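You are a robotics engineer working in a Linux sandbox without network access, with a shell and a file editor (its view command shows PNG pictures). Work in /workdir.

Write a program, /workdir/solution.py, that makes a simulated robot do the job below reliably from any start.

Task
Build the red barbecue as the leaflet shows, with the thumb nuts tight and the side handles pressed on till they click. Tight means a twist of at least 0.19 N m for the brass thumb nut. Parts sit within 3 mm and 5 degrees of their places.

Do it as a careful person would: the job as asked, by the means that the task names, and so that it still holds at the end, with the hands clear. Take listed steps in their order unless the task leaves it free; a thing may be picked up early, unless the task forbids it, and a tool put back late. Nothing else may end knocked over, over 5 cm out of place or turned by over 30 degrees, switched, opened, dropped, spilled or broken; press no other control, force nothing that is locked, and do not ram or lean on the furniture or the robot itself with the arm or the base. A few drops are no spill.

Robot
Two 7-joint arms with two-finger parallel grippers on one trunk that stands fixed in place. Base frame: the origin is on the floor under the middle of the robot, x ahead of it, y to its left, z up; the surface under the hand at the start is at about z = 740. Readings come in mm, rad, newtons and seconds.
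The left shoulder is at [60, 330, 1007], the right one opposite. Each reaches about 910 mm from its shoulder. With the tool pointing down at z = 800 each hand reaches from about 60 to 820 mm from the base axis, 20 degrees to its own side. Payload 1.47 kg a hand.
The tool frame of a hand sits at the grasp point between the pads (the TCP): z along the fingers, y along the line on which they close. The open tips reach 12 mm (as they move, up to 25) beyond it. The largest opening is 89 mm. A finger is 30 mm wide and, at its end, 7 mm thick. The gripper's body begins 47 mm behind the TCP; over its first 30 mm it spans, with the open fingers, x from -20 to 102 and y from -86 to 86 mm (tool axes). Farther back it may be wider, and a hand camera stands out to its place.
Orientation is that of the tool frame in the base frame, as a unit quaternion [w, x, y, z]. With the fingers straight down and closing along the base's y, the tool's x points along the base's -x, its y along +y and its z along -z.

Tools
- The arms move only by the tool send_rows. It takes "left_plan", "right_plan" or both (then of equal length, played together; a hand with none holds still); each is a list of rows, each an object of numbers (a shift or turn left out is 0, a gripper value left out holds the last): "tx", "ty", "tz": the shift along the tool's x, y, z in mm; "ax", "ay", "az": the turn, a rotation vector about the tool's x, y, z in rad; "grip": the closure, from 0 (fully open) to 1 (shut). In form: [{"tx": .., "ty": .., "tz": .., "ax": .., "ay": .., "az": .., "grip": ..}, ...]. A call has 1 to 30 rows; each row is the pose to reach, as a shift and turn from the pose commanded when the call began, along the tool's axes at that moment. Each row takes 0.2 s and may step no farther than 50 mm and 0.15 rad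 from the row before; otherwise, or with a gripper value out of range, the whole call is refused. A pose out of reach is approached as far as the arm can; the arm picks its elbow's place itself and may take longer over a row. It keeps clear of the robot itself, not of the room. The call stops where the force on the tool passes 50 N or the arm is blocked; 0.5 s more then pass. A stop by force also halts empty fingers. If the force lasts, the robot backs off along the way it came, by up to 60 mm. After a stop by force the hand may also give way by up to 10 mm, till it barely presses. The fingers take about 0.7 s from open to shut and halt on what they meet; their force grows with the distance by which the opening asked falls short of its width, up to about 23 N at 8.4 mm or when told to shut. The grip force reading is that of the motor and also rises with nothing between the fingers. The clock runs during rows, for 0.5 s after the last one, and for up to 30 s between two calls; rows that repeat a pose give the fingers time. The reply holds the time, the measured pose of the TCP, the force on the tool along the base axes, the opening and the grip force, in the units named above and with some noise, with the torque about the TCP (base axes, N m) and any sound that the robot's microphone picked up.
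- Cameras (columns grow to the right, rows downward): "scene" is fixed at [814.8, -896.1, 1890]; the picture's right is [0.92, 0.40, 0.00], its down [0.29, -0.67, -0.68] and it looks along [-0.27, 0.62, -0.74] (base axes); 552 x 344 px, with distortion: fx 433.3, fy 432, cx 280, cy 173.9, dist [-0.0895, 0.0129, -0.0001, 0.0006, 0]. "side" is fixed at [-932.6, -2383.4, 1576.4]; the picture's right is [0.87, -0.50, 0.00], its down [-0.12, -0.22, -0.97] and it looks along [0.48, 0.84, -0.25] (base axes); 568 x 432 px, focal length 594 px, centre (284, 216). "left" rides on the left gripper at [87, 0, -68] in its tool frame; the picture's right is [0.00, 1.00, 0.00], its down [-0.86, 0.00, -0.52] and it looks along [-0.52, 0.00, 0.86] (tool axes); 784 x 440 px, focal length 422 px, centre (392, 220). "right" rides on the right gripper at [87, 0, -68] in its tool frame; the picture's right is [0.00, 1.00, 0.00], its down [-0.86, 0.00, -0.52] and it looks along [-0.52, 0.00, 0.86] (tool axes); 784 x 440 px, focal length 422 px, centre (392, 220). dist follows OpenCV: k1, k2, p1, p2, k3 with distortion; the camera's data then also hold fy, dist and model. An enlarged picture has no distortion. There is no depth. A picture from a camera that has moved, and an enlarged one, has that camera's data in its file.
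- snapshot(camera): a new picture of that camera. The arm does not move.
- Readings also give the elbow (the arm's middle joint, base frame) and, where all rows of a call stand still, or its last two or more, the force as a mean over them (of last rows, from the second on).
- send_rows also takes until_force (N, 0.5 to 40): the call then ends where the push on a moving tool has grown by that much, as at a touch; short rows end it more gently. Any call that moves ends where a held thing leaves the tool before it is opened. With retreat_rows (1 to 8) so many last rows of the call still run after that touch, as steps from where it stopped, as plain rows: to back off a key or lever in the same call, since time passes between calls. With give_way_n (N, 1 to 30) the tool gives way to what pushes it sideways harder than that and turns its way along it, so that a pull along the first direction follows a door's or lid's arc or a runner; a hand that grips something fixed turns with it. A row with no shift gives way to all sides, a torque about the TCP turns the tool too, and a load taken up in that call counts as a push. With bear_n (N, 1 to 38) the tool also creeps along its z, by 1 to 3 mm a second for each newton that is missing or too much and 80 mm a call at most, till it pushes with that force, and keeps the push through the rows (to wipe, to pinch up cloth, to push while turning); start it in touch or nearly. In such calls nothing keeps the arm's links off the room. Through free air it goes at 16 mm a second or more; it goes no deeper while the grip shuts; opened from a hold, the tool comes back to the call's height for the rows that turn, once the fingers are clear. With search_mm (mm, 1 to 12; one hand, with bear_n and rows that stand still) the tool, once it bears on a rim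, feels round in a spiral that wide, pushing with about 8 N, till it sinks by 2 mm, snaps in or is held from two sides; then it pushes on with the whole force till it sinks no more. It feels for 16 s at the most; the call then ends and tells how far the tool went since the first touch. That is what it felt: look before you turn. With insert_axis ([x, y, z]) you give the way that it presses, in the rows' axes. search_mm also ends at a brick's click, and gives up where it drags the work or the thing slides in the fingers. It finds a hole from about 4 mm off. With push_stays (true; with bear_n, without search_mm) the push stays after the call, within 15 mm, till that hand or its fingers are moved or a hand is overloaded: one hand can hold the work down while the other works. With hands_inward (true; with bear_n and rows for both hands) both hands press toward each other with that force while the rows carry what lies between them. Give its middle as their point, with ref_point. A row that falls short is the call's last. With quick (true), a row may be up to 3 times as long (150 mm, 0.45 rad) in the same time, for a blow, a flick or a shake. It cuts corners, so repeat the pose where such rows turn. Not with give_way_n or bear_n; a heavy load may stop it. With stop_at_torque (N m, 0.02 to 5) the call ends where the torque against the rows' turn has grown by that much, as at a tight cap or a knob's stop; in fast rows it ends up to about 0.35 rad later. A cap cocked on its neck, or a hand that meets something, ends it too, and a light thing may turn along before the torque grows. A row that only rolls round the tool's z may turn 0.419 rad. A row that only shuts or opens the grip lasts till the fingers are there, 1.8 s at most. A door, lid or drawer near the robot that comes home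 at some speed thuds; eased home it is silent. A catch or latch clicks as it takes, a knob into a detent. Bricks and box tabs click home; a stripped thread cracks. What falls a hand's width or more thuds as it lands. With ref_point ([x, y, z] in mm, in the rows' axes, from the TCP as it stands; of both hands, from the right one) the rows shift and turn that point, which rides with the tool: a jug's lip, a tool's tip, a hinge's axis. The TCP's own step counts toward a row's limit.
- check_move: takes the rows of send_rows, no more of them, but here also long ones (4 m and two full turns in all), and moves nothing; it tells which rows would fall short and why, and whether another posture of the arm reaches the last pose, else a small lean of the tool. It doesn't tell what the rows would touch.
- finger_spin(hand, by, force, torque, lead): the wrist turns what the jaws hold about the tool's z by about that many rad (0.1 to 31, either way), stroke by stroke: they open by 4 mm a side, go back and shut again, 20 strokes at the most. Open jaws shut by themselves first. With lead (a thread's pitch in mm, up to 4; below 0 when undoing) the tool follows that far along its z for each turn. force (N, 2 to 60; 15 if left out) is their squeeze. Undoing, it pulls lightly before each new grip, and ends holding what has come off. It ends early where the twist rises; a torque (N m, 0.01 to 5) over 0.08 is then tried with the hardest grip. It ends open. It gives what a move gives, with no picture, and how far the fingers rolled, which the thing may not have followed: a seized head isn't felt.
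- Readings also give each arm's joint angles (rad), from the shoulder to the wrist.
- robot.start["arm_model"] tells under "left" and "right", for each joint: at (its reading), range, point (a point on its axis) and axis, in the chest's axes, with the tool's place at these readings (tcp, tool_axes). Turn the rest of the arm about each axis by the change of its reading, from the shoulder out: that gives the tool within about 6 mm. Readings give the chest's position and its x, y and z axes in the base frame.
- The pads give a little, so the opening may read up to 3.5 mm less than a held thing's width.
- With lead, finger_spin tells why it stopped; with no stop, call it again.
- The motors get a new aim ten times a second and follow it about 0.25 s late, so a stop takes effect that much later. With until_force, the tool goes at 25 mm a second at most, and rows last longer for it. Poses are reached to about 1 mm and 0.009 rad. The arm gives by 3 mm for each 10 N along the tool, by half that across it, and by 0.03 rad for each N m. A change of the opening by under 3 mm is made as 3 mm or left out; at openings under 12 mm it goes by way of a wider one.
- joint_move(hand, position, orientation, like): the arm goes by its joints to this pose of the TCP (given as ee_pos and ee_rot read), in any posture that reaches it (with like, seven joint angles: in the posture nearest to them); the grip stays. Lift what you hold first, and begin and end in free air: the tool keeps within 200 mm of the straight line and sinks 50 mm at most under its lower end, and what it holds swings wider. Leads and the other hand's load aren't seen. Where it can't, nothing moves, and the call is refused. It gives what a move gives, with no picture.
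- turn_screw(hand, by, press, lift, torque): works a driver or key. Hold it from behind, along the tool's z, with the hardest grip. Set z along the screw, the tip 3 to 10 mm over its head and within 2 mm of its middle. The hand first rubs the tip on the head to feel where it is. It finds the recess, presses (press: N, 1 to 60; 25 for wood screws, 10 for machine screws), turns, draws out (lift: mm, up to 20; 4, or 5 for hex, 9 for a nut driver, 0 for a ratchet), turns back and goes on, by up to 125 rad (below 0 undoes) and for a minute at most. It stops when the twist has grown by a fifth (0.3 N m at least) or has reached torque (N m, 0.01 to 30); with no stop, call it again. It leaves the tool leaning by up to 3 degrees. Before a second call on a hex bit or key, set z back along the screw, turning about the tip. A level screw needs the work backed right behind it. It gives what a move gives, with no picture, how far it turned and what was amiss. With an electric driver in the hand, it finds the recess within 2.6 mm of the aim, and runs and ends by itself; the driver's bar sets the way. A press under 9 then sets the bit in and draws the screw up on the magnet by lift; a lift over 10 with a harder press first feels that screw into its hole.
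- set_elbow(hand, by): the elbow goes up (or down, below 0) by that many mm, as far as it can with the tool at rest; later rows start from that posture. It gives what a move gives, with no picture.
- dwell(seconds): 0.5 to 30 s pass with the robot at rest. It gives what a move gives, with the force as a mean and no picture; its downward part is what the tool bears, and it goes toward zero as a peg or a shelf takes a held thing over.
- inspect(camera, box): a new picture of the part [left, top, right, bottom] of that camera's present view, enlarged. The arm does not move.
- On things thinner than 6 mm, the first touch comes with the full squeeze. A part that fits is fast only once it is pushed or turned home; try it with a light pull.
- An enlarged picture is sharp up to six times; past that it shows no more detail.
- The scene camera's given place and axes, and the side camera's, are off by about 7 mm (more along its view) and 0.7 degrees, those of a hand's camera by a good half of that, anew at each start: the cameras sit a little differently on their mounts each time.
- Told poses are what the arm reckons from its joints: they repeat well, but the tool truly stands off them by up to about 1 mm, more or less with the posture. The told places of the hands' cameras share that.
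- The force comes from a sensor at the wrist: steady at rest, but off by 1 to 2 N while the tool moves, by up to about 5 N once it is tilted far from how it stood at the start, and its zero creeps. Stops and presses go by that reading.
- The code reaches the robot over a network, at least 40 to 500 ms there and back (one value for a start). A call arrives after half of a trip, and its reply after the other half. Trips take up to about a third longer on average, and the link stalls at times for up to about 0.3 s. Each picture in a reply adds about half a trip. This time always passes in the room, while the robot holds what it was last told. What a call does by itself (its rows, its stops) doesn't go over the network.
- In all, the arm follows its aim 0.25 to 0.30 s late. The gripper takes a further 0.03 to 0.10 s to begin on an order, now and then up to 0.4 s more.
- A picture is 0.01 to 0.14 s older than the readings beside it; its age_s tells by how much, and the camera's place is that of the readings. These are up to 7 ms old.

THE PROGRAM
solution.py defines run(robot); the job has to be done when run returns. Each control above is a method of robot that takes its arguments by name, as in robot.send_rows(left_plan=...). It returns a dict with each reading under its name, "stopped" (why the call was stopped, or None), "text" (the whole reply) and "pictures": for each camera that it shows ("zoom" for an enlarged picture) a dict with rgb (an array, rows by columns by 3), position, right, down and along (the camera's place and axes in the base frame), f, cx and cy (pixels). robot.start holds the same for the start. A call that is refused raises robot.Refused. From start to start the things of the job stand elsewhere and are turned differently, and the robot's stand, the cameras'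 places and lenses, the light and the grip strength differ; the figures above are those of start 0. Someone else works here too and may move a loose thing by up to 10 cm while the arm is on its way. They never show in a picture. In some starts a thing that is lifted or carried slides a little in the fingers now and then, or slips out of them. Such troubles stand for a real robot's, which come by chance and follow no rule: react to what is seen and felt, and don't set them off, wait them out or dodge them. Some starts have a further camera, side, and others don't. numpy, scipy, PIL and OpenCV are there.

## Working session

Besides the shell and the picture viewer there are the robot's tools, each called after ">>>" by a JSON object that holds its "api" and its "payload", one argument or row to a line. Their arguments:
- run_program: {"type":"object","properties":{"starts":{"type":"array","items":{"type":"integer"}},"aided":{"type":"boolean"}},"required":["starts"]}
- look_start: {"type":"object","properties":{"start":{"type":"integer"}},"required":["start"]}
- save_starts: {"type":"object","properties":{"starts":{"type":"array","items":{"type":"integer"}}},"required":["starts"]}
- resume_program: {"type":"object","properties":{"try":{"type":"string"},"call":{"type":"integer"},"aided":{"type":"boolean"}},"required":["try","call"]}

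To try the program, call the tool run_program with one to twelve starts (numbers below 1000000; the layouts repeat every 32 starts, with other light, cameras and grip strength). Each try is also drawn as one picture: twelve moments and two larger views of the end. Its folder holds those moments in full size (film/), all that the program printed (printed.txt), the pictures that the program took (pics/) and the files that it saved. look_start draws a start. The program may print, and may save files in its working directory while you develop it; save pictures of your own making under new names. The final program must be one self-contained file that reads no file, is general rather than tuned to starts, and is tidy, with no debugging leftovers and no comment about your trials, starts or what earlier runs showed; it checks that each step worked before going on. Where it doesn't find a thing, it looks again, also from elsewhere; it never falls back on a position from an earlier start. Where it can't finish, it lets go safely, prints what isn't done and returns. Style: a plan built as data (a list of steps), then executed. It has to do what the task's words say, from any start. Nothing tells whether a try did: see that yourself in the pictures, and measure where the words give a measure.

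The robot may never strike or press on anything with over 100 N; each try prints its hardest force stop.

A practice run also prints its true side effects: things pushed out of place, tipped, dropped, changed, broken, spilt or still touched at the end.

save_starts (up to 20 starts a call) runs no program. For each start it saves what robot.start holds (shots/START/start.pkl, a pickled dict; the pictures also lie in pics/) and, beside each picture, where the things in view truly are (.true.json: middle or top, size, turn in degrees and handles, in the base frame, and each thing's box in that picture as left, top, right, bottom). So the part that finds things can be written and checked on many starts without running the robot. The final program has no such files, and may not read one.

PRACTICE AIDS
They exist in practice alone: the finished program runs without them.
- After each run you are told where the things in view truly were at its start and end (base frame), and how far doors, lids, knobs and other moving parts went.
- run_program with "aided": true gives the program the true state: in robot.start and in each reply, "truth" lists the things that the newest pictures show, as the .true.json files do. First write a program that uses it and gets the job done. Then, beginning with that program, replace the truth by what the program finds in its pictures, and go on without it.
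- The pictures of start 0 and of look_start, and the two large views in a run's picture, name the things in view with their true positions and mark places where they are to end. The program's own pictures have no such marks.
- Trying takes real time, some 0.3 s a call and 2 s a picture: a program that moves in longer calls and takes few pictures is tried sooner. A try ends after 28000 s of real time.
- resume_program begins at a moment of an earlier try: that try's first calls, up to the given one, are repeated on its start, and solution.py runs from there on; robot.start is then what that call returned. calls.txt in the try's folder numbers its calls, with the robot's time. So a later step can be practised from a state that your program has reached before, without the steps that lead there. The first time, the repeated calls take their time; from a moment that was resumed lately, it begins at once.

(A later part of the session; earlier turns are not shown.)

```bash
cd /workdir && cat src/27_search.py src/30_kinematics.py src/40_arms.py
```

```text
# ---------------------------------------------------------------------------------------------
# Finding parts that have fallen
# ---------------------------------------------------------------------------------------------

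def unexplained_edges(view, things, scale):
    """The directions of the picture's edges that none of these things accounts for."""
    blur = max(0.5 * scale, 1.2)
    directions = edge_directions(view.colours(blur / 2), blur, view.grain)
    known = np.zeros((*directions.shape[:2], 12), bool)
    for thing in things:
        points, tangents = visible_edges(thing, view, [], 5000)
        pixels = view.pixels(points)
        right, down = (view.pixels(points + tangents) - pixels).T
        columns, rows = pixels.round().astype(int).T
        known[rows, columns, np.round(np.arctan2(down, right) * 12 / np.pi).astype(int) % 12] = True
    width = 2 * round(1.5 * scale + 1.5) + 1
    known = ndimage.maximum_filter(known, (width, width, 3), mode="wrap")
    own = np.round(np.arctan2(directions[..., 1:], directions[..., :1]) * 6 / np.pi).astype(int) % 12
    hidden = silhouette(view, [*view.grippers, *(thing for thing in things if thing.model is LEAFLET)], 4)
    return directions * ~(np.take_along_axis(known, own, 2) | hidden[..., None])


class Search:
    """Finds a part that rests in any attitude.

    Many poses of its middle are tried, and the best of them climb to where they agree better with the pictures.
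    """

    # The blur in mm, the poses that climb, and the edge points that they are judged by.
    ROUNDS = ((7, 300, 40), (5, 300, 60), (4, 200, 80), (3, 150, 100), (2, 100, 150), (1.5, 60, 250))

    def __init__(self, kind, views, things, level):
        model = Model(kind.model.solids)
        self.middle, self.random = pose(model.middle), np.random.default_rng(0)
        self.edges = [(view, view.scale_at(level), unexplained_edges(view, things, view.scale_at(level)))
                      for view in views]
        cells = np.c_[model.points / 5, np.abs(model.tangents) * 1.5, model.normals.sum(1) * 0.7].round()
        chosen = self.random.permutation(np.unique(cells, axis=0, return_index=True)[1])
        self.points, self.tangents = model.points[chosen] - self.middle[:3, 3], model.tangents[chosen]
        self.normals, self.sharp = model.normals[chosen], model.sharp[chosen]

    def scores(self, turns, places, blur, most):
        """How well each pose agrees with the pictures, judged by so many edge points."""
        turns, points = turns.as_matrix(), self.points[:most]
        total = -0.01 * (TABLE_Z - 3 - places[:, 2] - (turns[:, 2] @ points.T).min(1)).clip(0)
        for view, scale, directions in self.edges:
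            rays = np.einsum("nij,ni->nj", turns, unit(view.camera[:3, 3] - places))
            first, second = np.float32(rays @ self.normals[:most].transpose(1, 2, 0))
            length = np.sqrt(1.001 - np.float32(rays @ self.tangents[:most].T) ** 2)
            shown = np.where(self.sharp[:most], length * (np.maximum(first, second) > 0),
                             (length - np.abs(first + second)).clip(0))
            blurred = cv2.GaussianBlur(directions, (0, 0), blur * scale)
            total += (agreement(view, blurred, points, self.tangents[:most], turns, places) * shown).mean(1)
        return total

    def bears_out(self, place):
        """Whether the pictures show edges at this pose that belong to nothing else."""
        middle = (place @ self.middle)[None]
        score = self.scores(Rotation.from_matrix(middle[:, :3, :3]), middle[:, :3, 3], 1.0, 400)[0]
        return score > 0.028 * len(self.edges)

    def best(self, turns, places, blur, most, count, crowd, gap):
        """Which poses are the best; no more than a crowd of them lie within the gap of each other."""
        order = np.argsort(-self.scores(turns, places, blur, most))
        near, chosen = cdist(places[order], places[order]) < gap, np.zeros(len(order), bool)
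        for rank in range(len(order)):
            chosen[rank] = (near[rank] & chosen).sum() < crowd
        return order[chosen][:count]

    def climb(self, turns, places, blur, most, brood=20):
        """For each pose, the best of some poses near it."""
        steps = self.random.normal(size=(len(places), brood, 6))
        steps *= self.random.uniform(size=(len(places), brood, 1)) * blur
        steps[:, 0] = 0
        steps, parents, extent = steps.reshape(-1, 6), np.arange(len(places)).repeat(brood), self.points.std(0)
        turns = turns[parents] * Rotation.from_rotvec(steps[:, 3:] / np.sqrt((extent ** 2).sum() - extent ** 2))
        places = places[parents] + turns.apply(steps[:, :3] * (1 + extent / 8))
        best = self.scores(turns, places, blur, most).reshape(-1, brood).argmax(1) + np.arange(0, len(places), brood)
        return turns[best], places[best]

    def sown(self, centre, half, count):
        """The best of many random poses that have the middle in this box, and rather lie on a side than lean."""
        angles = self.random.normal(size=(count, 3)) * (9, 0.3, 0.3) * self.random.uniform(size=(count, 1)) ** 0.7
        angles += self.random.integers(4, size=(count, 3)) * (np.pi / 2, 0, np.pi / 2)
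        turns = Rotation.from_euler("ZYX", angles)
        places = centre + self.random.uniform(-1, 1, (count, 3)) * half
        best = np.argsort(-self.scores(turns, places, 7, 40))[:int(300 / np.sqrt(np.prod(half) / 1e6 + 1))]
        return turns[best], places[best]

    def places(self, centre, half, count):
        """The likeliest poses that have the middle in this box."""
        turns, places = zip(*(self.sown(centre, half, 30000) for _ in range(int(np.prod(half) / 1e6) + 1)))
        turns, places = Rotation.concatenate(turns), np.vstack(places)
        for blur, climbers, most in self.ROUNDS:
            best = self.best(turns, places, blur, most, climbers, climbers // 4, min(half))
            turns, places = self.climb(*self.climb(turns[best], places[best], blur, most), blur, most)
        return [pose(places[index], turns[index].as_rotvec()) @ inverse(self.middle)
                for index in self.best(turns, places, 1.5, 400, count, 1, min(half) / 2)]


def rests(thing, things):
    """Whether the thing touches the table or one of the things, sinking into these no more than onto a peg."""
    height, gap = thing.probes()[:, 2].min() - TABLE_Z, clearance(thing, things, 8)
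    return height > -4 and gap > -8.5 and min(height, gap) < 5


def fit_any_way_up(kind, places, views, things):
    """The best fit of a part that has about one of these poses, but may be rolled over or turned end for end."""
    middle, long = pose(kind.model.middle), np.eye(3)[0 if kind.turns else 2]
    spread = np.r_[2, 2, 2, np.where(long, 0.2 * (kind.turns > 0), 0.06)]
    rolls = {BURNER: 8, POST: 2}.get(kind, 4)

    def tried(place):
        thing = Thing(kind.model, place)
        thing.pose = fit(thing, views, things, spread, (3, 1.5), place @ middle).pose
        shifts = grid(*((size, 1.5) for size in 1.5 + long * thing.radius() / 2), 0, 0, 0)
        thing.pose = scan(thing, views, things, shifts, 1.5, thing.pose @ middle, 1)[0]
        return fit(thing, views, things, spread, (1.5, 0.8, 0.4), thing.pose @ middle)

    def support(seen):
        upright = 1.05 if tilt_of(seen.pose) < 0.8 else 1.0
        resting = 1.0 if rests(Thing(kind.model, seen.pose), things) else 0.6
        return seen.count * (seen.match - 0.25) * upright * resting

    def turned(place):
        return [tried(place @ middle @ flat(0, 0, 0, end) @ pose(turn=(roll, 0, 0)) @ inverse(middle))
                for roll in np.arange(rolls) * 2 * np.pi / rolls for end in (0, np.pi)[:1 + (kind.turns == 1)]]

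    best = max(turned(places[0]) + [tried(place) for place in places[1:]], key=support)
    return max([best] + turned(best.pose), key=support)


# ---------------------------------------------------------------------------------------------
# Arm kinematics
# ---------------------------------------------------------------------------------------------

SHOULDER = {hand: np.array([60.0, 330.0 * SIDE[hand], 1007.0]) for hand in HANDS}
UPPER_ARM = np.array([52.5, 0.0, 293.0])
FOREARM = np.array([-77.5, 0.0, 342.5])
WRIST_TO_TCP = np.array([-76.0, 0.0, 246.8])
JOINT_LOW = np.array([-3.054, -2.024, -3.054, -0.052, -3.054, -1.658, -3.054])
JOINT_HIGH = np.array([3.054, 2.059, 3.054, 3.159, 3.054, 3.106, 3.054])
HALF_TURN = pose(turn=(0, 0, np.pi))
CAMERA_TILT = 0.5441
CAMERA_IN_TOOL = pose((86.8, 0, -68.4), (0, -CAMERA_TILT, 0)) @ pose(turn=(0, 0, np.pi / 2))


def pointing_down(position, heading, lean=0.0, roll=0.0):
    """A tool pose with the camera towards the heading; leaning lifts the camera."""
    return flat(*position, heading) @ pose(turn=(np.pi + roll, 0, 0)) @ pose(turn=(0, lean, 0))


def looking_at(target, distance, heading, slant=0.0):
    """A tool pose whose camera sees the target clear of the fingers, from the side of the heading."""
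    tool = pointing_down((0, 0, 0), heading, CAMERA_TILT - 0.16 - slant)
    eye = np.array([np.sin(slant) * np.cos(heading), np.sin(slant) * np.sin(heading), np.cos(slant)]) * distance
    return pose(target + eye - (tool @ CAMERA_IN_TOOL)[:3, 3]) @ tool


def joint_frames(hand, joints):
    """The frames behind the seven joints; the last one is the tool's."""
    frames, frame = [], pose(SHOULDER[hand])
    links = ((0, 0, 0), (0, 0, 0), UPPER_ARM, FOREARM, (0, 0, 0), WRIST_TO_TCP * (1, 0, 0), WRIST_TO_TCP * (0, 0, 1))
    for index, (angle, link) in enumerate(zip(joints, links)):
        frame = frame @ pose(turn=(0, angle, 0) if index % 2 else (0, 0, -SIDE[hand] * angle)) @ pose(link)
        frames.append(frame)
    return frames[:-1] + [frame @ HALF_TURN]


def limb_points(hand, joints):
    """Points along the middle of the arm, from the elbow to the flange."""
    frames = joint_frames(hand, joints)
    return np.vstack([np.linspace(frames[2][:3, 3], frames[3][:3, 3], 7), frames[5][:3, 3],
                      carry(frames[6], (0, 0, -160))])


def best_posture(hand, tool, near=None, loyalty=0.01):
    """The most comfortable joint angles for a tool pose and their strain, or (None, inf).

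    The wrist roll is swept over its range; the other joints follow from it in closed form.
    """
    roll = np.tile(np.linspace(-2.85, 2.85, 96), 2)
    branch = np.repeat([1.0, -1.0], 96)
    flange = (tool @ HALF_TURN)[:3, :3] @ Rotation.from_euler("z", -roll).as_matrix()
    wrist = tool[:3, 3] - flange @ WRIST_TO_TCP - SHOULDER[hand]
    upper, fore, span = np.linalg.norm(UPPER_ARM), np.linalg.norm(FOREARM), np.linalg.norm(wrist, axis=1)
    bend = np.arccos(np.clip((span ** 2 - upper ** 2 - fore ** 2) / (2 * upper * fore), -1, 1))
    elbow = bend + np.arctan2(UPPER_ARM[0], UPPER_ARM[2]) - np.arctan2(FOREARM[0], FOREARM[2])
    unbend = Rotation.from_euler("y", -elbow).as_matrix()
    local = unbend @ UPPER_ARM + FOREARM
    hinge = flange[:, :, 1]
    towards = wrist - hinge * (wrist * hinge).sum(1, keepdims=True)
    share = local[:, 2] / np.maximum(np.linalg.norm(towards, axis=1), 1e-6)
    z = unit(towards) * share[:, None]
    z += np.cross(hinge, unit(towards)) * (branch * np.sqrt(np.clip(1 - share ** 2, 0, 1)))[:, None]
    x = unit((wrist - local[:, 2:] * z) / local[:, :1])
    forearm = np.stack([x, np.cross(z, x), z], axis=2)
    arm = forearm @ unbend
    hand_turn = forearm.transpose(0, 2, 1) @ flange
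    first = np.arctan2(arm[:, 1, 2], arm[:, 0, 2])
    second = np.arccos(np.clip(arm[:, 2, 2], -1, 1))
    third = np.arctan2(arm[:, 2, 1], -arm[:, 2, 0])
    flip = np.abs(third) > np.pi / 2
    joints = np.c_[wrap(first + np.pi * flip), np.where(flip, -second, second), wrap(third + np.pi * flip), elbow,
                   np.arctan2(-hand_turn[:, 0, 1], hand_turn[:, 1, 1]),
                   np.arctan2(-hand_turn[:, 2, 0], hand_turn[:, 2, 2]), roll]
    joints[:, ::2] *= -SIDE[hand]
    slack = np.minimum(joints - JOINT_LOW, JOINT_HIGH - joints).min(1)
    elbow_height = (arm @ UPPER_ARM)[:, 2]
    strain = (0.15 * joints[:, 4] ** 2 + 0.03 * joints[:, 2] ** 2 + 0.01 * roll ** 2
              + 2 * np.clip(0.6 - slack, 0, None) ** 2 + 3 * np.clip(0.6 - bend, 0, None) ** 2
              + np.clip(60 - elbow_height, 0, None) / 300 + np.clip(200 - span, 0, None) / 200)
    if near is not None:
        strain += loyalty * ((joints - near) ** 2).sum(1)
    strain[(np.abs(share) > 1) | (bend < 0.2) | (slack < 0.12) | (elbow_height < -90)
           | (np.abs(joints[:, 4]) > 2.0)] = np.inf
    best = np.argmin(strain)
    return (joints[best], strain[best]) if np.isfinite(strain[best]) else (None, np.inf)


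# ---------------------------------------------------------------------------------------------
# Moving the arms
# ---------------------------------------------------------------------------------------------

ROW_KEYS = ("tx", "ty", "tz", "ax", "ay", "az")
MOST_ROWS = 30
GIVE = 0.35         # how far the arm gives for each newton along the tool


class Trouble(Exception):
    """Something did not go as planned."""


def between(a, b, share):
    """The pose part of the way along the straight line and the shortest turn from a to b."""
    result = a @ pose(turn=turn_of(inverse(a) @ b) * share)
    result[:3, 3] = a[:3, 3] + (b[:3, 3] - a[:3, 3]) * share
    return result


def subdivided(start, waypoints, step, turn):
    poses = []
    for end in waypoints:
        distance, angle = apart(start, end)
        count = int(max(distance / step, angle / turn)) + 1
        poses += [between(start, end, (index + 1) / count) for index in range(count)]
        start = end
    return poses


def closure(opening):
    return float(np.clip(1 - opening / 88.7, 0, 1))


def rows_for(start, poses, openings=()):
    rows = [dict(zip(ROW_KEYS, map(float, twist_of(inverse(start) @ goal)))) for goal in poses]
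    for row, opening in zip(rows, openings):
        row["grip"] = closure(opening)
    return rows


class Arms:
    """The robot's controls, in terms of poses in the base frame."""

    def __init__(self, robot):
        self.robot = robot
        self.state = dict(robot.start)
        self.aim = {hand: self.tool(hand) for hand in HANDS}
        self.heard = ""

    def call(self, control, **arguments):
        try:
            reply = getattr(self.robot, control)(**arguments)
        except self.robot.Refused as refusal:
            raise Trouble(f"{control} was refused: {refusal}") from refusal
        self.state.update(reply)
        self.heard += f"{reply.get('heard', '')} "
        return reply

    def tool(self, hand):
        w, x, y, z = self.state[f"{hand}_ee_rot"]
        return pose(self.state[f"{hand}_ee_pos"], Rotation.from_quat([x, y, z, w]).as_rotvec())

    def joints(self, hand):
        return np.array(self.state[f"{hand}_joint angles"])

    def force(self, hand):
        return np.array(self.state[f"{hand}_contact_force"])

    def opening(self, hand):
        return self.state[f"{hand}_gripper_width"]

    def send(self, hand, poses, openings=(), **options):
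        """Sends one call's rows; tells why the hand stopped short, if it did."""
        start = self.aim[hand]
        reply = self.call("send_rows", **{f"{hand}_plan": rows_for(start, poses, openings)}, **options)
        stop = reply["stopped"] or ("out of reach" if "out of reach" in reply["text"] else None)
        tool, self.aim[hand] = self.tool(hand), poses[-1]
        if stop:
            self.aim[hand] = min(subdivided(start, poses, 0.3, 0.004),
                                 key=lambda passed: np.dot(apart(passed, tool), (1, 80)))
        elif "bear_n" in options:
            sunk = (inverse(poses[-1]) @ tool)[2, 3] + GIVE * options["bear_n"]
            self.aim[hand] = poses[-1] @ flat(0, 0, sunk)
        if "search_mm" in options or (stop and apart(self.aim[hand], tool)[0] > 3):
            self.aim[hand] = tool
        if stop and "blocked" in stop:
            raise Trouble(f"the {hand} arm was blocked")
        return stop

    def move(self, hand, *waypoints, step=35.0, turn=0.14, **options):
        """Goes through the waypoints on straight lines; tells why it stopped short, if it did."""
        poses = subdivided(self.aim[hand], waypoints, step, turn) + [waypoints[-1]]
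        while poses:
            count = next((index for index, goal in enumerate(poses[:MOST_ROWS])
                          if apart(self.aim[hand], goal)[1] > 2.8), MOST_ROWS)
            stop = self.send(hand, poses[:count], **options)
            if stop:
                return stop
            poses = poses[count:]
        return None

    def swing(self, hand, tool, joints):
        """Goes by the joints to a pose in free air, in the posture nearest to these angles."""
        x, y, z, w = map(float, Rotation.from_matrix(tool[:3, :3]).as_quat())
        stop = self.call("joint_move", hand=hand, position=tool[:3, 3].tolist(), orientation=[w, x, y, z],
                         like=joints.tolist())["stopped"]
        self.aim[hand] = self.tool(hand) if stop else tool
        return stop

    def grip(self, hand, opening):
        self.call("send_rows", **{f"{hand}_plan": [{"grip": closure(opening)}]})
```

```bash
cd /workdir && cat src/50_bench.py src/60_survey.py
```

```text
# ---------------------------------------------------------------------------------------------
# Getting about and looking
# ---------------------------------------------------------------------------------------------

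HOME = {hand: pointing_down((330, 380 * SIDE[hand], 1080), 0) for hand in HANDS}
ASIDE = {hand: pointing_down((200, 440 * SIDE[hand], 1260), 0) for hand in HANDS}
HEADINGS = np.arange(12) * np.pi / 6
LIMB_RADIUS = 62.0
ROOM, ELBOW_ROOM = 20.0, 45.0      # the gaps that a travelling arm keeps from things and from the other arm


@dataclass(eq=False)
class Part(Thing):
    kind: Kind = None
    step: object = None     # the step that is done with it
    fastened: bool = False
    rough: bool = False     # whether it has yet to be seen which way up it rests


def swept(hand, first, last):
    """The stances, each a tool pose and its joint angles, that follow as the joints swing from one to another."""
    count = int(max(apart(first[0], last[0])[0] / 30, np.abs(last[1] - first[1]).max() / 0.12)) + 2
    return [(joint_frames(hand, joints)[-1], joints) for joints in np.linspace(first[1], last[1], count)[1:-1]] + [last]


def crossing(hand, tool):
    """What it costs for a hand to be on the other one's side."""
    return max(-SIDE[hand] * tool[1, 3], 0) / 500


class Bench(Arms):
    """The arms, and what is known of the things around them."""

    def __init__(self, robot):
        super().__init__(robot)
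        self.mounts = {hand: np.eye(4) for hand in HANDS}
        self.held = {}
        self.firebox = Thing(FIREBOX, flat(560, 90, TABLE_Z))
        self.table = self.leaflet = self.board = None
        self.parts = []
        self.pedestals = [Thing(PEDESTAL, flat(*SHOULDER[hand][:2], TABLE_Z)) for hand in HANDS]

    def things(self, *without):
        """All that stands on the table, as far as it is known."""
        known = [self.firebox, Thing(KNOBS, self.firebox.pose), self.leaflet, self.board, *self.parts]
        return [thing for thing in known if thing and thing not in without]

    def obstacles(self, *without):
        room = [Thing(WALL_AND_SHELF, self.table.pose)] if self.table else []
        return self.things(*without) + room + self.pedestals

    def gripper(self, hand, tool=None):
        return Thing(gripper_model(round(self.opening(hand)), True), self.tool(hand) if tool is None else tool)

    def grippers_in_sight(self, hand, tool):
        """What the hand's camera has before it of both grippers, with the hand at this pose."""
        return [Thing(gripper_model(round(self.opening(hand)), False), tool), self.gripper(OTHER[hand])]

    def sight(self, hand, tool):
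        return Sight(tool @ CAMERA_IN_TOOL @ self.mounts[hand], self.grippers_in_sight(hand, tool))

    def room(self, hand, tool, joints, enough):
        """The gap that the arm and its load would keep from the room, if smaller than enough."""
        load, obstacles = [self.gripper(hand, tool)], self.obstacles()
        if hand in self.held:
            part, in_hand = self.held[hand]
            load.append(part.at(tool @ in_hand))
            obstacles.remove(part)
        for thing in load:
            enough = min(clearance(thing, obstacles, enough), thing.probes()[:, 2].min() - TABLE_Z)
        return self.limb_room(hand, joints, enough)

    def limb_room(self, hand, joints, enough):
        limb, loads = limb_points(hand, joints), [part for part, _ in self.held.values()]
        gaps = [thing.distance(limb, enough + LIMB_RADIUS)
                for thing in self.obstacles(*loads) if self.table and thing not in self.pedestals]
        return min(enough + LIMB_RADIUS, limb[:-1, 2].min() - TABLE_Z, *gaps) - LIMB_RADIUS

    def arm_points(self, hand, tool, joints):
        limb = limb_points(hand, joints)
        points = [limb, np.linspace(SHOULDER[hand], limb[0], 4), SHOULDER[hand] + ring(65, 0, corners=8),
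                  carry(tool, [(0, 0, -90), (70, 0, -80), (0, 0, -25)])]
        if hand in self.held:
            part, in_hand = self.held[hand]
            ends = np.linspace(part.model.low, part.model.high, 5) * (1, 0, 1)
            points.append(carry(tool @ in_hand, ends))
        return np.vstack(points)

    def elbow_room(self, hand, tool, joints, other_poses=()):
        """The gap that the arm would keep from the other one, at these poses or else where that is."""
        other = OTHER[hand]
        stances = [(at, best_posture(other, at)[0]) for at in other_poses] or [(self.tool(other), self.joints(other))]
        theirs = np.vstack([self.arm_points(other, *stance) for stance in stances if stance[1] is not None])
        return cdist(self.arm_points(hand, tool, joints), theirs).min() - 2 * LIMB_RADIUS

    def way_out(self, hand, stance, level):
        """The stances from this one into the open at the level: up, then towards the robot if need be."""
        def shifted(shift):
            at = pose(shift) @ tool
            return (at, best_posture(hand, at, posture, 1.0)[0]) if shift.any() else stance

        tool, posture = stance
        rise = max(level - tool[2, 3], 0)
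        ups = (shifted(min(rise, height) * UP) for height in (rise, 90, 60, 30, 0))
        knee = next(up for up in ups if up[1] is not None)
        inwards = unit(((300, 0, 0) + np.outer((165, 500, -100), (0, SIDE[hand], 0)) - tool[:3, 3]) * (1, 1, 0))
        for back in [0 * UP] + [length * inward for length in (30, 60, 120, 200) for inward in inwards]:
            end = shifted(back + rise * UP)
            if end[1] is not None and self.room(hand, *end, ROOM) >= ROOM:
                least = self.room(hand, *knee, ROOM) - 1
                line = [shifted((at - tool)[:3, 3]) for at in subdivided(knee[0], [end[0]], 20, 1)[:-1]]
                if all(self.room(hand, at, knee[1] if joints is None else joints, ROOM) >= least
                       for at, joints in line):
                    return [knee, end]
        return None

    def swings_clear(self, hand, first, last, least):
        """Whether the arm keeps its room, and the least gap from the other arm, as it swings between these stances."""
        swing = swept(hand, first, last)
        return (all(self.elbow_room(hand, *stance) >= least for stance in swing)
                and all(self.room(hand, *stance, ROOM) >= ROOM for stance in swing[::-1]))

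    def detour(self, hand, first, last, least):
        """Stances with clear swings from the first to the last; they branch off from both at random till they meet."""
        random, trees = np.random.default_rng(0), ([[first]], [[last]])
        for tree, others in (trees, trees[::-1]) * 150:
            branch = tree[random.integers(len(tree))]
            tool = pose(random.normal((0, 0, 40), 90)) @ branch[-1][0] @ pose(turn=random.normal(0, 0.4, 3))
            joints = best_posture(hand, tool, branch[-1][1], 0.3)[0]
            if joints is not None and self.swings_clear(hand, branch[-1], (tool, joints), least):
                tree.append(branch + [(tool, joints)])
                for other in (others[0], min(others, key=lambda other: np.abs(other[-1][1] - joints).max())):
                    if self.swings_clear(hand, (tool, joints), other[-1], least):
                        return (tree[-1] + other[::-1])[::1 if tree is trees[0] else -1]
        return None

    def arrival(self, hand, goal, work):
        """The posture for the goal: near the one planned for the work beyond it, or else near the present one."""
        planned = None if work is None else best_posture(hand, work)[0]
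        return best_posture(hand, goal, *((self.joints(hand), 0.01) if planned is None else (planned, 0.1)))[0]

    def route(self, hand, goal, work, devious):
        """The lowest clear way to the goal: its straight beginning, the stances to swing through, its straight end."""
        start, end = (self.aim[hand], self.joints(hand)), (goal, self.arrival(hand, goal, work))
        if end[1] is None or self.elbow_room(hand, *end) < ELBOW_ROOM - 5 or self.room(hand, *end, 0) < -6:
            return None
        least, heights = min(ELBOW_ROOM, self.elbow_room(hand, *start)) - 5, (start[0][2, 3], goal[2, 3])
        ways = []
        for level in sorted({*heights, *np.arange(min(heights) + 30, 1210, 30)}):
            out = self.way_out(hand, start, level)
            into = out and self.way_out(hand, end, level)
            if into and all(self.elbow_room(hand, *stance) >= least for stance in out + into):
                ways.append(([out[0][0], out[1][0]], [out[1], into[1]], [into[0][0], goal]))
                if self.swings_clear(hand, out[1], into[1], least):
                    return ways[-1]
        for beginning, (first, last), ending in ways[len(ways) // 2:][:devious]:
            stances = self.detour(hand, first, last, least)
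            return stances and (beginning, stances, ending)
        return None

    def swing_through(self, hand, stances):
        """Swings to the last of the stances, in shorter stretches if the robot refuses a long one."""
        with contextlib.suppress(Trouble):
            return self.swing(hand, *stances[-1])
        half = len(stances) // 2
        if half < 3:
            return self.move(hand, *(tool for tool, _ in stances))
        return self.swing_through(hand, stances[:half]) or self.swing_through(hand, stances[half:])

    def follow(self, hand, goal, work=None, devious=False, tries=3):
        """Goes to the goal if there is a clear way, which may be a devious one; tells whether there was."""
        def straight(waypoints):
            stretches = itertools.pairwise([self.aim[hand], *waypoints])
            waypoints = [end for start, end in stretches if apart(start, end)[0] > 0.01]
            return self.move(hand, *waypoints) if waypoints else None

        if np.allclose(self.aim[hand], goal):
            return True
        route = tries and self.route(hand, goal, work, devious)
        if not route:
            return False
        beginning, stances, ending = route
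        stop = straight(beginning)
        if stop == "out of reach" or (not stop and np.abs(self.joints(hand) - stances[0][1]).max() > 0.25):
            return self.follow(hand, goal, work, devious, tries - 1)
        for first, last in itertools.pairwise(stances):
            stop = stop or self.swing_through(hand, swept(hand, first, last))
        stop = stop or straight(ending)
        if stop and stop != "out of reach":
            raise Trouble(f"the {hand} arm was stopped on its way: {stop}")
        return not stop

    def travel(self, hand, goal, work=None):
        """Takes the hand through free air to the goal, with the other hand out of the way if need be.

        work is the tool pose to which it will go on from there.
        """
        other = OTHER[hand]
        rests = ((other, HOME), (other, ASIDE), (hand, HOME), (other, ASIDE))
        for devious in (False, True):
            if self.follow(hand, goal, work, devious) or any(
                    self.follow(mover, rest[mover], None, devious) and self.follow(hand, goal, work, devious)
                    for mover, rest in rests):
                return
        raise Trouble(f"the {hand} arm has no clear way to {goal[:3, 3].round()}")

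    def go_home(self):
        for hand in sorted(HANDS, key=lambda hand: -SIDE[hand] * self.aim[hand][1, 3]):
            self.travel(hand, HOME[hand])

    def viewpoint(self, hand, target, distances, fault, headings=HEADINGS, other_poses=()):
        """The tool pose for looking at the target whose strain and fault are least, or None."""
        options = []
        for distance, heading, slant in itertools.product(distances, headings, (-0.6, -0.3, 0.0, 0.3, 0.6, 0.9)):
            tool = looking_at(target, distance, heading, slant)
            joints, strain = best_posture(hand, tool, self.joints(hand))
            if joints is not None:
                options.append((strain + crossing(hand, tool), tool, joints))
        best, least = None, np.inf
        for strain, tool, joints in sorted(options, key=lambda option: option[0]):
            if (strain < least and self.room(hand, tool, joints, 45) >= 45
                    and self.elbow_room(hand, tool, joints, other_poses or [HOME[OTHER[hand]]]) > ELBOW_ROOM):
                cost = strain + fault(self.sight(hand, tool))
                if cost < least:
                    best, least = tool, cost
        return best, least

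    def snap(self, hand, zoom_on=None):
        """A picture of the hand's camera; enlarged, if points are given that it has to show."""
        if zoom_on is None:
            picture = self.call("snapshot", camera=hand)["pictures"][hand]
        else:
            sight = self.sight(hand, self.tool(hand))
            pixels = sight.pixels(zoom_on).clip(0, sight.size)
            half = sight.size / 2 * np.clip((np.ptp(pixels, axis=0) / sight.size).max(), 1 / 4, 1)
            middle = ((pixels.min(0) + pixels.max(0)) / 2).clip(half, sight.size - half)
            box = np.r_[middle - half, middle + half].round().astype(int).tolist()
            picture = self.call("inspect", camera=hand, box=box)["pictures"]["zoom"]
        return View(picture, hand, self.mounts[hand], self.grippers_in_sight(hand, self.tool(hand)))


# ---------------------------------------------------------------------------------------------
# Knowing where everything is
# ---------------------------------------------------------------------------------------------

def area(centre, half, z, step=30.0):
    """Points on a level rectangle."""
    xs, ys = (np.linspace(middle - size, middle + size, int(2 * size / step) + 2) for middle, size in zip(centre, half))
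    return np.array([(x, y, z) for x in xs for y in ys])


class Surveyor(Bench):
    """Finds the things on the table, and finds them again when they have moved."""

    def look(self, target, distances, fault, hands=HANDS, headings=HEADINGS, zoom_on=None):
        """A picture of the target from where the fault is least."""
        choices = [(hand, *self.viewpoint(hand, target, distances, fault, headings))
                   for hand in hands if hand not in self.held]
        hand, tool, _ = min(choices, key=lambda choice: choice[2])
        if tool is None:
            raise Trouble(f"no hand can look at {target.round()}")
        self.travel(hand, tool)
        return self.snap(hand, zoom_on)

    def look_round(self, part, count):
        """Enlarged pictures of a part from different sides."""
        target, blockers, views = part.middle(), self.things(part), []
        points = part.probes()[::len(part.model.probes) // 60 + 1]
        length = part.pose[:3, :3] @ (part.model.high - part.model.low > 80) * (part.kind is not GRATE)

        def fault(sight):
            ray = unit(sight.camera[:3, 3] - target)
            return (5 * (1 - sight.shows(points, blockers).mean()) + (1 - ray[2]) + 2 * abs(ray @ length)
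                    + 2.5 * repeats(sight, views, target, 0.8))

        for _ in range(count):
            views.append(self.look(target, (270 + part.radius() * 2 / 3,), fault,
                                   zoom_on=surroundings(points, 35 + part.radius() / 4)))
        if self.in_firebox(part):
            self.register(views, False)
        return views

    def cover(self, views, points, enough):
        """Adds pictures to the views until all these points have been seen well enough from above."""
        blockers = [thing for thing in self.things() if thing not in self.parts]

        def worth(sight):
            return sight.shows(points, blockers) * unit(sight.camera[:3, 3] - points)[:, 2] ** 2

        def fault(sight):
            return 6 * (1 - worth(sight) @ focus / focus.sum()) + 3 * repeats(sight, views, target, 0.4)

        hidden = np.any([thing.model.hides(carry(inverse(thing.pose), points), 1e5 * UP, 12) for thing in blockers], 0)
        lack = np.where(hidden, 0, enough - sum(map(worth, views))).clip(0)
        near = np.exp(-(cdist(points, points) / 120) ** 2)
        while (near @ lack ** 2).max() > 0.8:
            worst = np.argmax(near @ lack ** 2)
            target, total = points[worst], lack.sum()
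            focus = lack * (0.3 + near[worst])
            views.append(self.look(target, (400,), fault, ["left" if target[1] > 0 else "right"]))
            lack = (lack - worth(views[-1])).clip(0)
            if lack.sum() > total - 3:
                lack[near[worst] > 0.4] = 0

    def assembly(self):
        """The firebox with the parts that have been fitted, as one thing; and all other things."""
        fitted = [part for part in self.parts if part.step]
        return joined(self.firebox, *fitted), self.things(self.firebox, *fitted)

    def find_firebox(self, spots):
        """Looks for the firebox from above these spots in turn; gives the picture that showed it."""
        for hand, spot in itertools.product(HANDS, spots):
            self.travel(hand, looking_at((*spot, TABLE_Z), 470, 0, -0.1))
            view, guess = self.snap(hand), self.assembly()[0].at(flat(*spot, TABLE_Z))
            poses = scan(guess, [view], [], grid((150, 10), (200, 10), 0, 0, 0, (0.4, 0.05)), 10, count=4)
            found = best_fit(guess, poses, [view], [], (10, 10, 8, 0.01, 0.01, 0.05), (8, 4, 2, 1))
            if found.match > 0.45:
                self.shift_firebox(flat(*found.pose[:2, 3], TABLE_Z, yaw_of(found.pose)))
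                return view
        raise Trouble("the firebox isn't to be seen")

    def register(self, views, anew):
        """Corrects each view's camera by the firebox, which may first be found anew; tells whether any shows it."""
        (whole, blockers), shown = self.assembly(), False
        for view in views:
            standing = locate(whole, [view], blockers, *STANDING, whole.pose)
            seen = fit(whole.at(standing.pose), [view], blockers, (1, 1, 1, 0.003, 0.003, 0.003), (1.5, 0.8, 0.4),
                       view.camera)
            if seen.match > 0.38 and seen.count > 120:
                if anew and not shown:
                    self.shift_firebox(standing.pose)
                view.camera, shown = self.firebox.pose @ inverse(seen.pose) @ view.camera, True
        return shown

    def look_into_firebox(self, hand, heading):
        points = carry(self.firebox.pose, area((0, 40 * SIDE[hand]), (120, 140), 90))
        target = points.mean(0)

        def fault(sight):
            return 4 * (1 - sight.shows(points, []).mean()) + 3 * (1 - unit(sight.camera[:3, 3] - target)[2])

        return self.look(target, (300, 380), fault, [hand], heading + np.array([-0.4, 0, 0.4]))

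    def calibrate_cameras(self, views):
        """Calibrates the cameras on the firebox; tells whether several views of each agree."""
        calibrate(self.firebox, views, self.mounts, True)
        return min(calibrate(self.firebox, views, self.mounts, False).values()) >= 2

    def find_table_and_leaflet(self, views):
        covers = self.things(self.leaflet)
        poses = scan(self.table, views, covers, grid((120, 4), (120, 4), 0, 0, 0, (0.06, 0.01)), 4, count=4)
        found = best_fit(self.table, poses, views, covers, (5, 5, 0, 0, 0, 0.01), (6, 3, 1.5))
        if not found.convinces():
            raise Trouble("the edges of the table aren't to be seen")
        self.table.pose, self.leaflet.pose = found.pose, found.pose @ flat(160, 0)
        poses = scan(self.leaflet, views, covers, grid((80, 4), (80, 4), 0, 0, 0, (0.12, 0.02)), 4)
        self.leaflet.pose = best_fit(self.leaflet, poses, views, covers, (10, 10, 0, 0, 0, 0.02), (6, 3, 1.5)).pose

    def missing(self, kind):
        return kind.count - sum(part.kind is kind for part in self.parts)

    def places_on_table(self, kind, views):
        """The poses at which the views seem to show missing parts of this kind, as they were laid out."""
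        centre, half = self.table.pose[:3, 3], TABLE.high[:2] + (15, 100)
        if kind is not POST:
            beds = [part for part in self.parts if kind is NUT and part.kind is not NUT and not part.step]
            return find_lying(kind, self.missing(kind), views, self.table, self.things(self.board, *beds), centre, half)
        found = find_board(views, self.things(self.board), centre, half)
        if found.match > 0.42 and not (self.board and apart(self.board.pose, found.pose)[0] < 8):
            self.board = Thing(BOARD, settled(Thing(BOARD, found.pose)))
        posts = [Thing(POST.model, self.board.pose @ hole) for hole in BOARD_HOLES if self.board]
        return [post.pose for post in posts if clearance(post, self.parts, 1.0) > 0][:self.missing(POST)]

    def find_parts(self, views, kinds=KINDS):
        """Adds the parts that are still missing and that the views show on the table."""
        for kind in filter(self.missing, kinds):
            self.parts += [Part(kind.model, place, kind, rough=kind is NUT)
                           for place in self.places_on_table(kind, views)]

    def over_firebox(self, points, margin=0.0):
        return (np.abs(carry(inverse(self.firebox.pose), points)[..., :2]) - margin < (160, 240)).all(-1)

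    def in_firebox(self, part):
        return part.middle()[2] > TABLE_Z + 40 and self.over_firebox(part.middle())

    def shift_firebox(self, new_pose):
        """Sets the firebox's pose; the parts that rest on it go along."""
        loads = [part for part, _ in self.held.values()]
        for part in self.parts:
            if part not in loads and self.in_firebox(part):
                part.pose = new_pose @ inverse(self.firebox.pose) @ part.pose
        self.firebox.pose = new_pose

    def confirm(self, part):
        """Looks closely at a part that may rest in any attitude; it stays known only if it is there."""
        self.parts = [other for other in self.parts if other is not part]
        views, things, centre = self.look_round(part, 2 if part.kind is NUT else 3), self.things(), part.middle()
        if part.kind is NUT:
            covers = self.things(self.board, *self.parts)
            spots = brass_spots(views, self.table, covers, self.parts, centre, (16, 16, 16), 2)
            seen, distinct = fit_nut(next(spots, centre), views, things), True
        else:
            search = Search(part.kind, views, [self.table, *things], centre[2])
            places = search.places(centre, np.full(3, 25 + part.radius() / 3), 3)
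            seen = fit_any_way_up(part.kind, places + [part.pose], views, things)
            distinct = search.bears_out(seen.pose)
        if distinct and seen.convinces() and seen.match > 0.45:
            part.pose, part.rough = settled(part.at(seen.pose)), False
            self.parts.append(part)
        return part in self.parts

    def review(self, views):
        """Corrects the poses of the loose parts that the views show, and forgets those that have gone."""
        for part in [part for part in self.parts if not part.step]:
            blockers = self.things(part)
            showing = [view for view in views if view.shows(part.probes(), blockers).mean() > 0.6]
            if showing:
                seen = fit(part, showing, blockers, LYING[0], (3, 1.5, 1), pose(part.middle()))
                if seen.convinces():
                    part.pose = settled(part.at(seen.pose))
                else:
                    self.parts.remove(part)

    def guesses(self, part, views, reach):
        """Poses that a missing part may have: on the table, where it was, or in any attitude within reach of that."""
        yield from self.places_on_table(part.kind, views)
        if rests(part, self.things()):
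            yield part.pose
        room = surroundings(carry(self.table.pose, TABLE.corners), 60)
        low, high = np.maximum(part.middle() - reach, room.min(0)), np.minimum(part.middle() + reach, room.max(0))
        centre, half = np.r_[(low + high)[:2] / 2, TABLE_Z + 75], np.r_[(high - low)[:2] / 2, 75]
        if part.kind is NUT:
            spots = brass_spots(views, self.table, self.things(), self.parts, centre, half, 5)
            yield from map(nut_at, itertools.islice(spots, 4))
        else:
            yield from Search(part.kind, views, [self.table, *self.things()], centre[2]).places(centre, half, 3)

    def look_again(self, part):
        """Looks for a part ever farther round where it last was, and for other things that have moved."""
        self.parts = [other for other in self.parts if other is not part]
        self.call("send_rows", left_plan=[{"grip": 1.0}], right_plan=[{"grip": 1.0}])
        views, tried = [self.look_into_firebox("left", np.pi / 2)], []
        if not self.register(views, True):
            views = [self.find_firebox([self.firebox.pose[:2, 3]])]
        points = carry(self.table.pose, area((0, 0), TABLE.high[:2] - 10, 10, 40))
        points[self.over_firebox(points), 2] = TABLE_Z + FIREBOX.high[2] + 15
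        for reach, enough in ((220, 2.2), (1500, 1.4), (1500, 2.8)):
            self.cover(views, points[np.linalg.norm((points - part.middle())[:, :2], axis=1) < reach], enough)
            self.review(views)
            for guess in (Part(part.model, place, part.kind) for place in self.guesses(part, views, reach)):
                if all(np.linalg.norm(guess.middle() - spot) > 15 for spot in tried):
                    tried.append(guess.middle())
                    with contextlib.suppress(Trouble):
                        self.confirm(guess)
                if not self.missing(part.kind):
                    break
            self.find_parts(views, [kind for kind in KINDS if kind is not part.kind])
            if not self.missing(part.kind):
                return

    def survey(self):
        """Finds the firebox, calibrates both cameras on it, and finds all the other things."""
        self.call("send_rows", left_plan=[{"grip": 1.0}], right_plan=[{"grip": 1.0}])
        self.go_home()
        views = [self.find_firebox([(560, 90), (520, 230), (560, -60)])]
        self.leaflet = Thing(LEAFLET, self.firebox.pose @ flat(150, 0))
        self.table = Thing(TABLE, flat(*self.firebox.pose[:2, 3], TABLE_Z))
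        self.cover(views, carry(self.table.pose, area((20, 0), TABLE.high[:2] - 20, 10, 40)), 1.0)
        for headings in ((np.pi / 2, -np.pi / 2), (0.0, np.pi), (0.8, -0.8)):
            views += [self.look_into_firebox(hand, heading) for hand in HANDS for heading in headings]
            if self.calibrate_cameras(views):
                break
        else:
            raise Trouble("the cameras could not be calibrated on the firebox")
        self.find_table_and_leaflet(views)
        for enough in (1.4, 2.8, 4.2):
            self.cover(views, carry(self.table.pose, area((0, 0), TABLE.high[:2] - 10, 10, 40)), enough)
            self.find_parts(views)
            if not any(map(self.missing, KINDS)):
                break


def repeats(sight, views, target, angle):
    """By how much the views see the target from less than this angle off the sight."""
    ray = unit(sight.camera[:3, 3] - target)
    return sum(max(0.0, angle - np.linalg.norm(ray - unit(view.camera[:3, 3] - target))) for view in views)


def surroundings(points, margin):
    """The corners of a box round the points."""
    return np.array(list(itertools.product(*zip(points.min(0) - margin, points.max(0) + margin))))
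```

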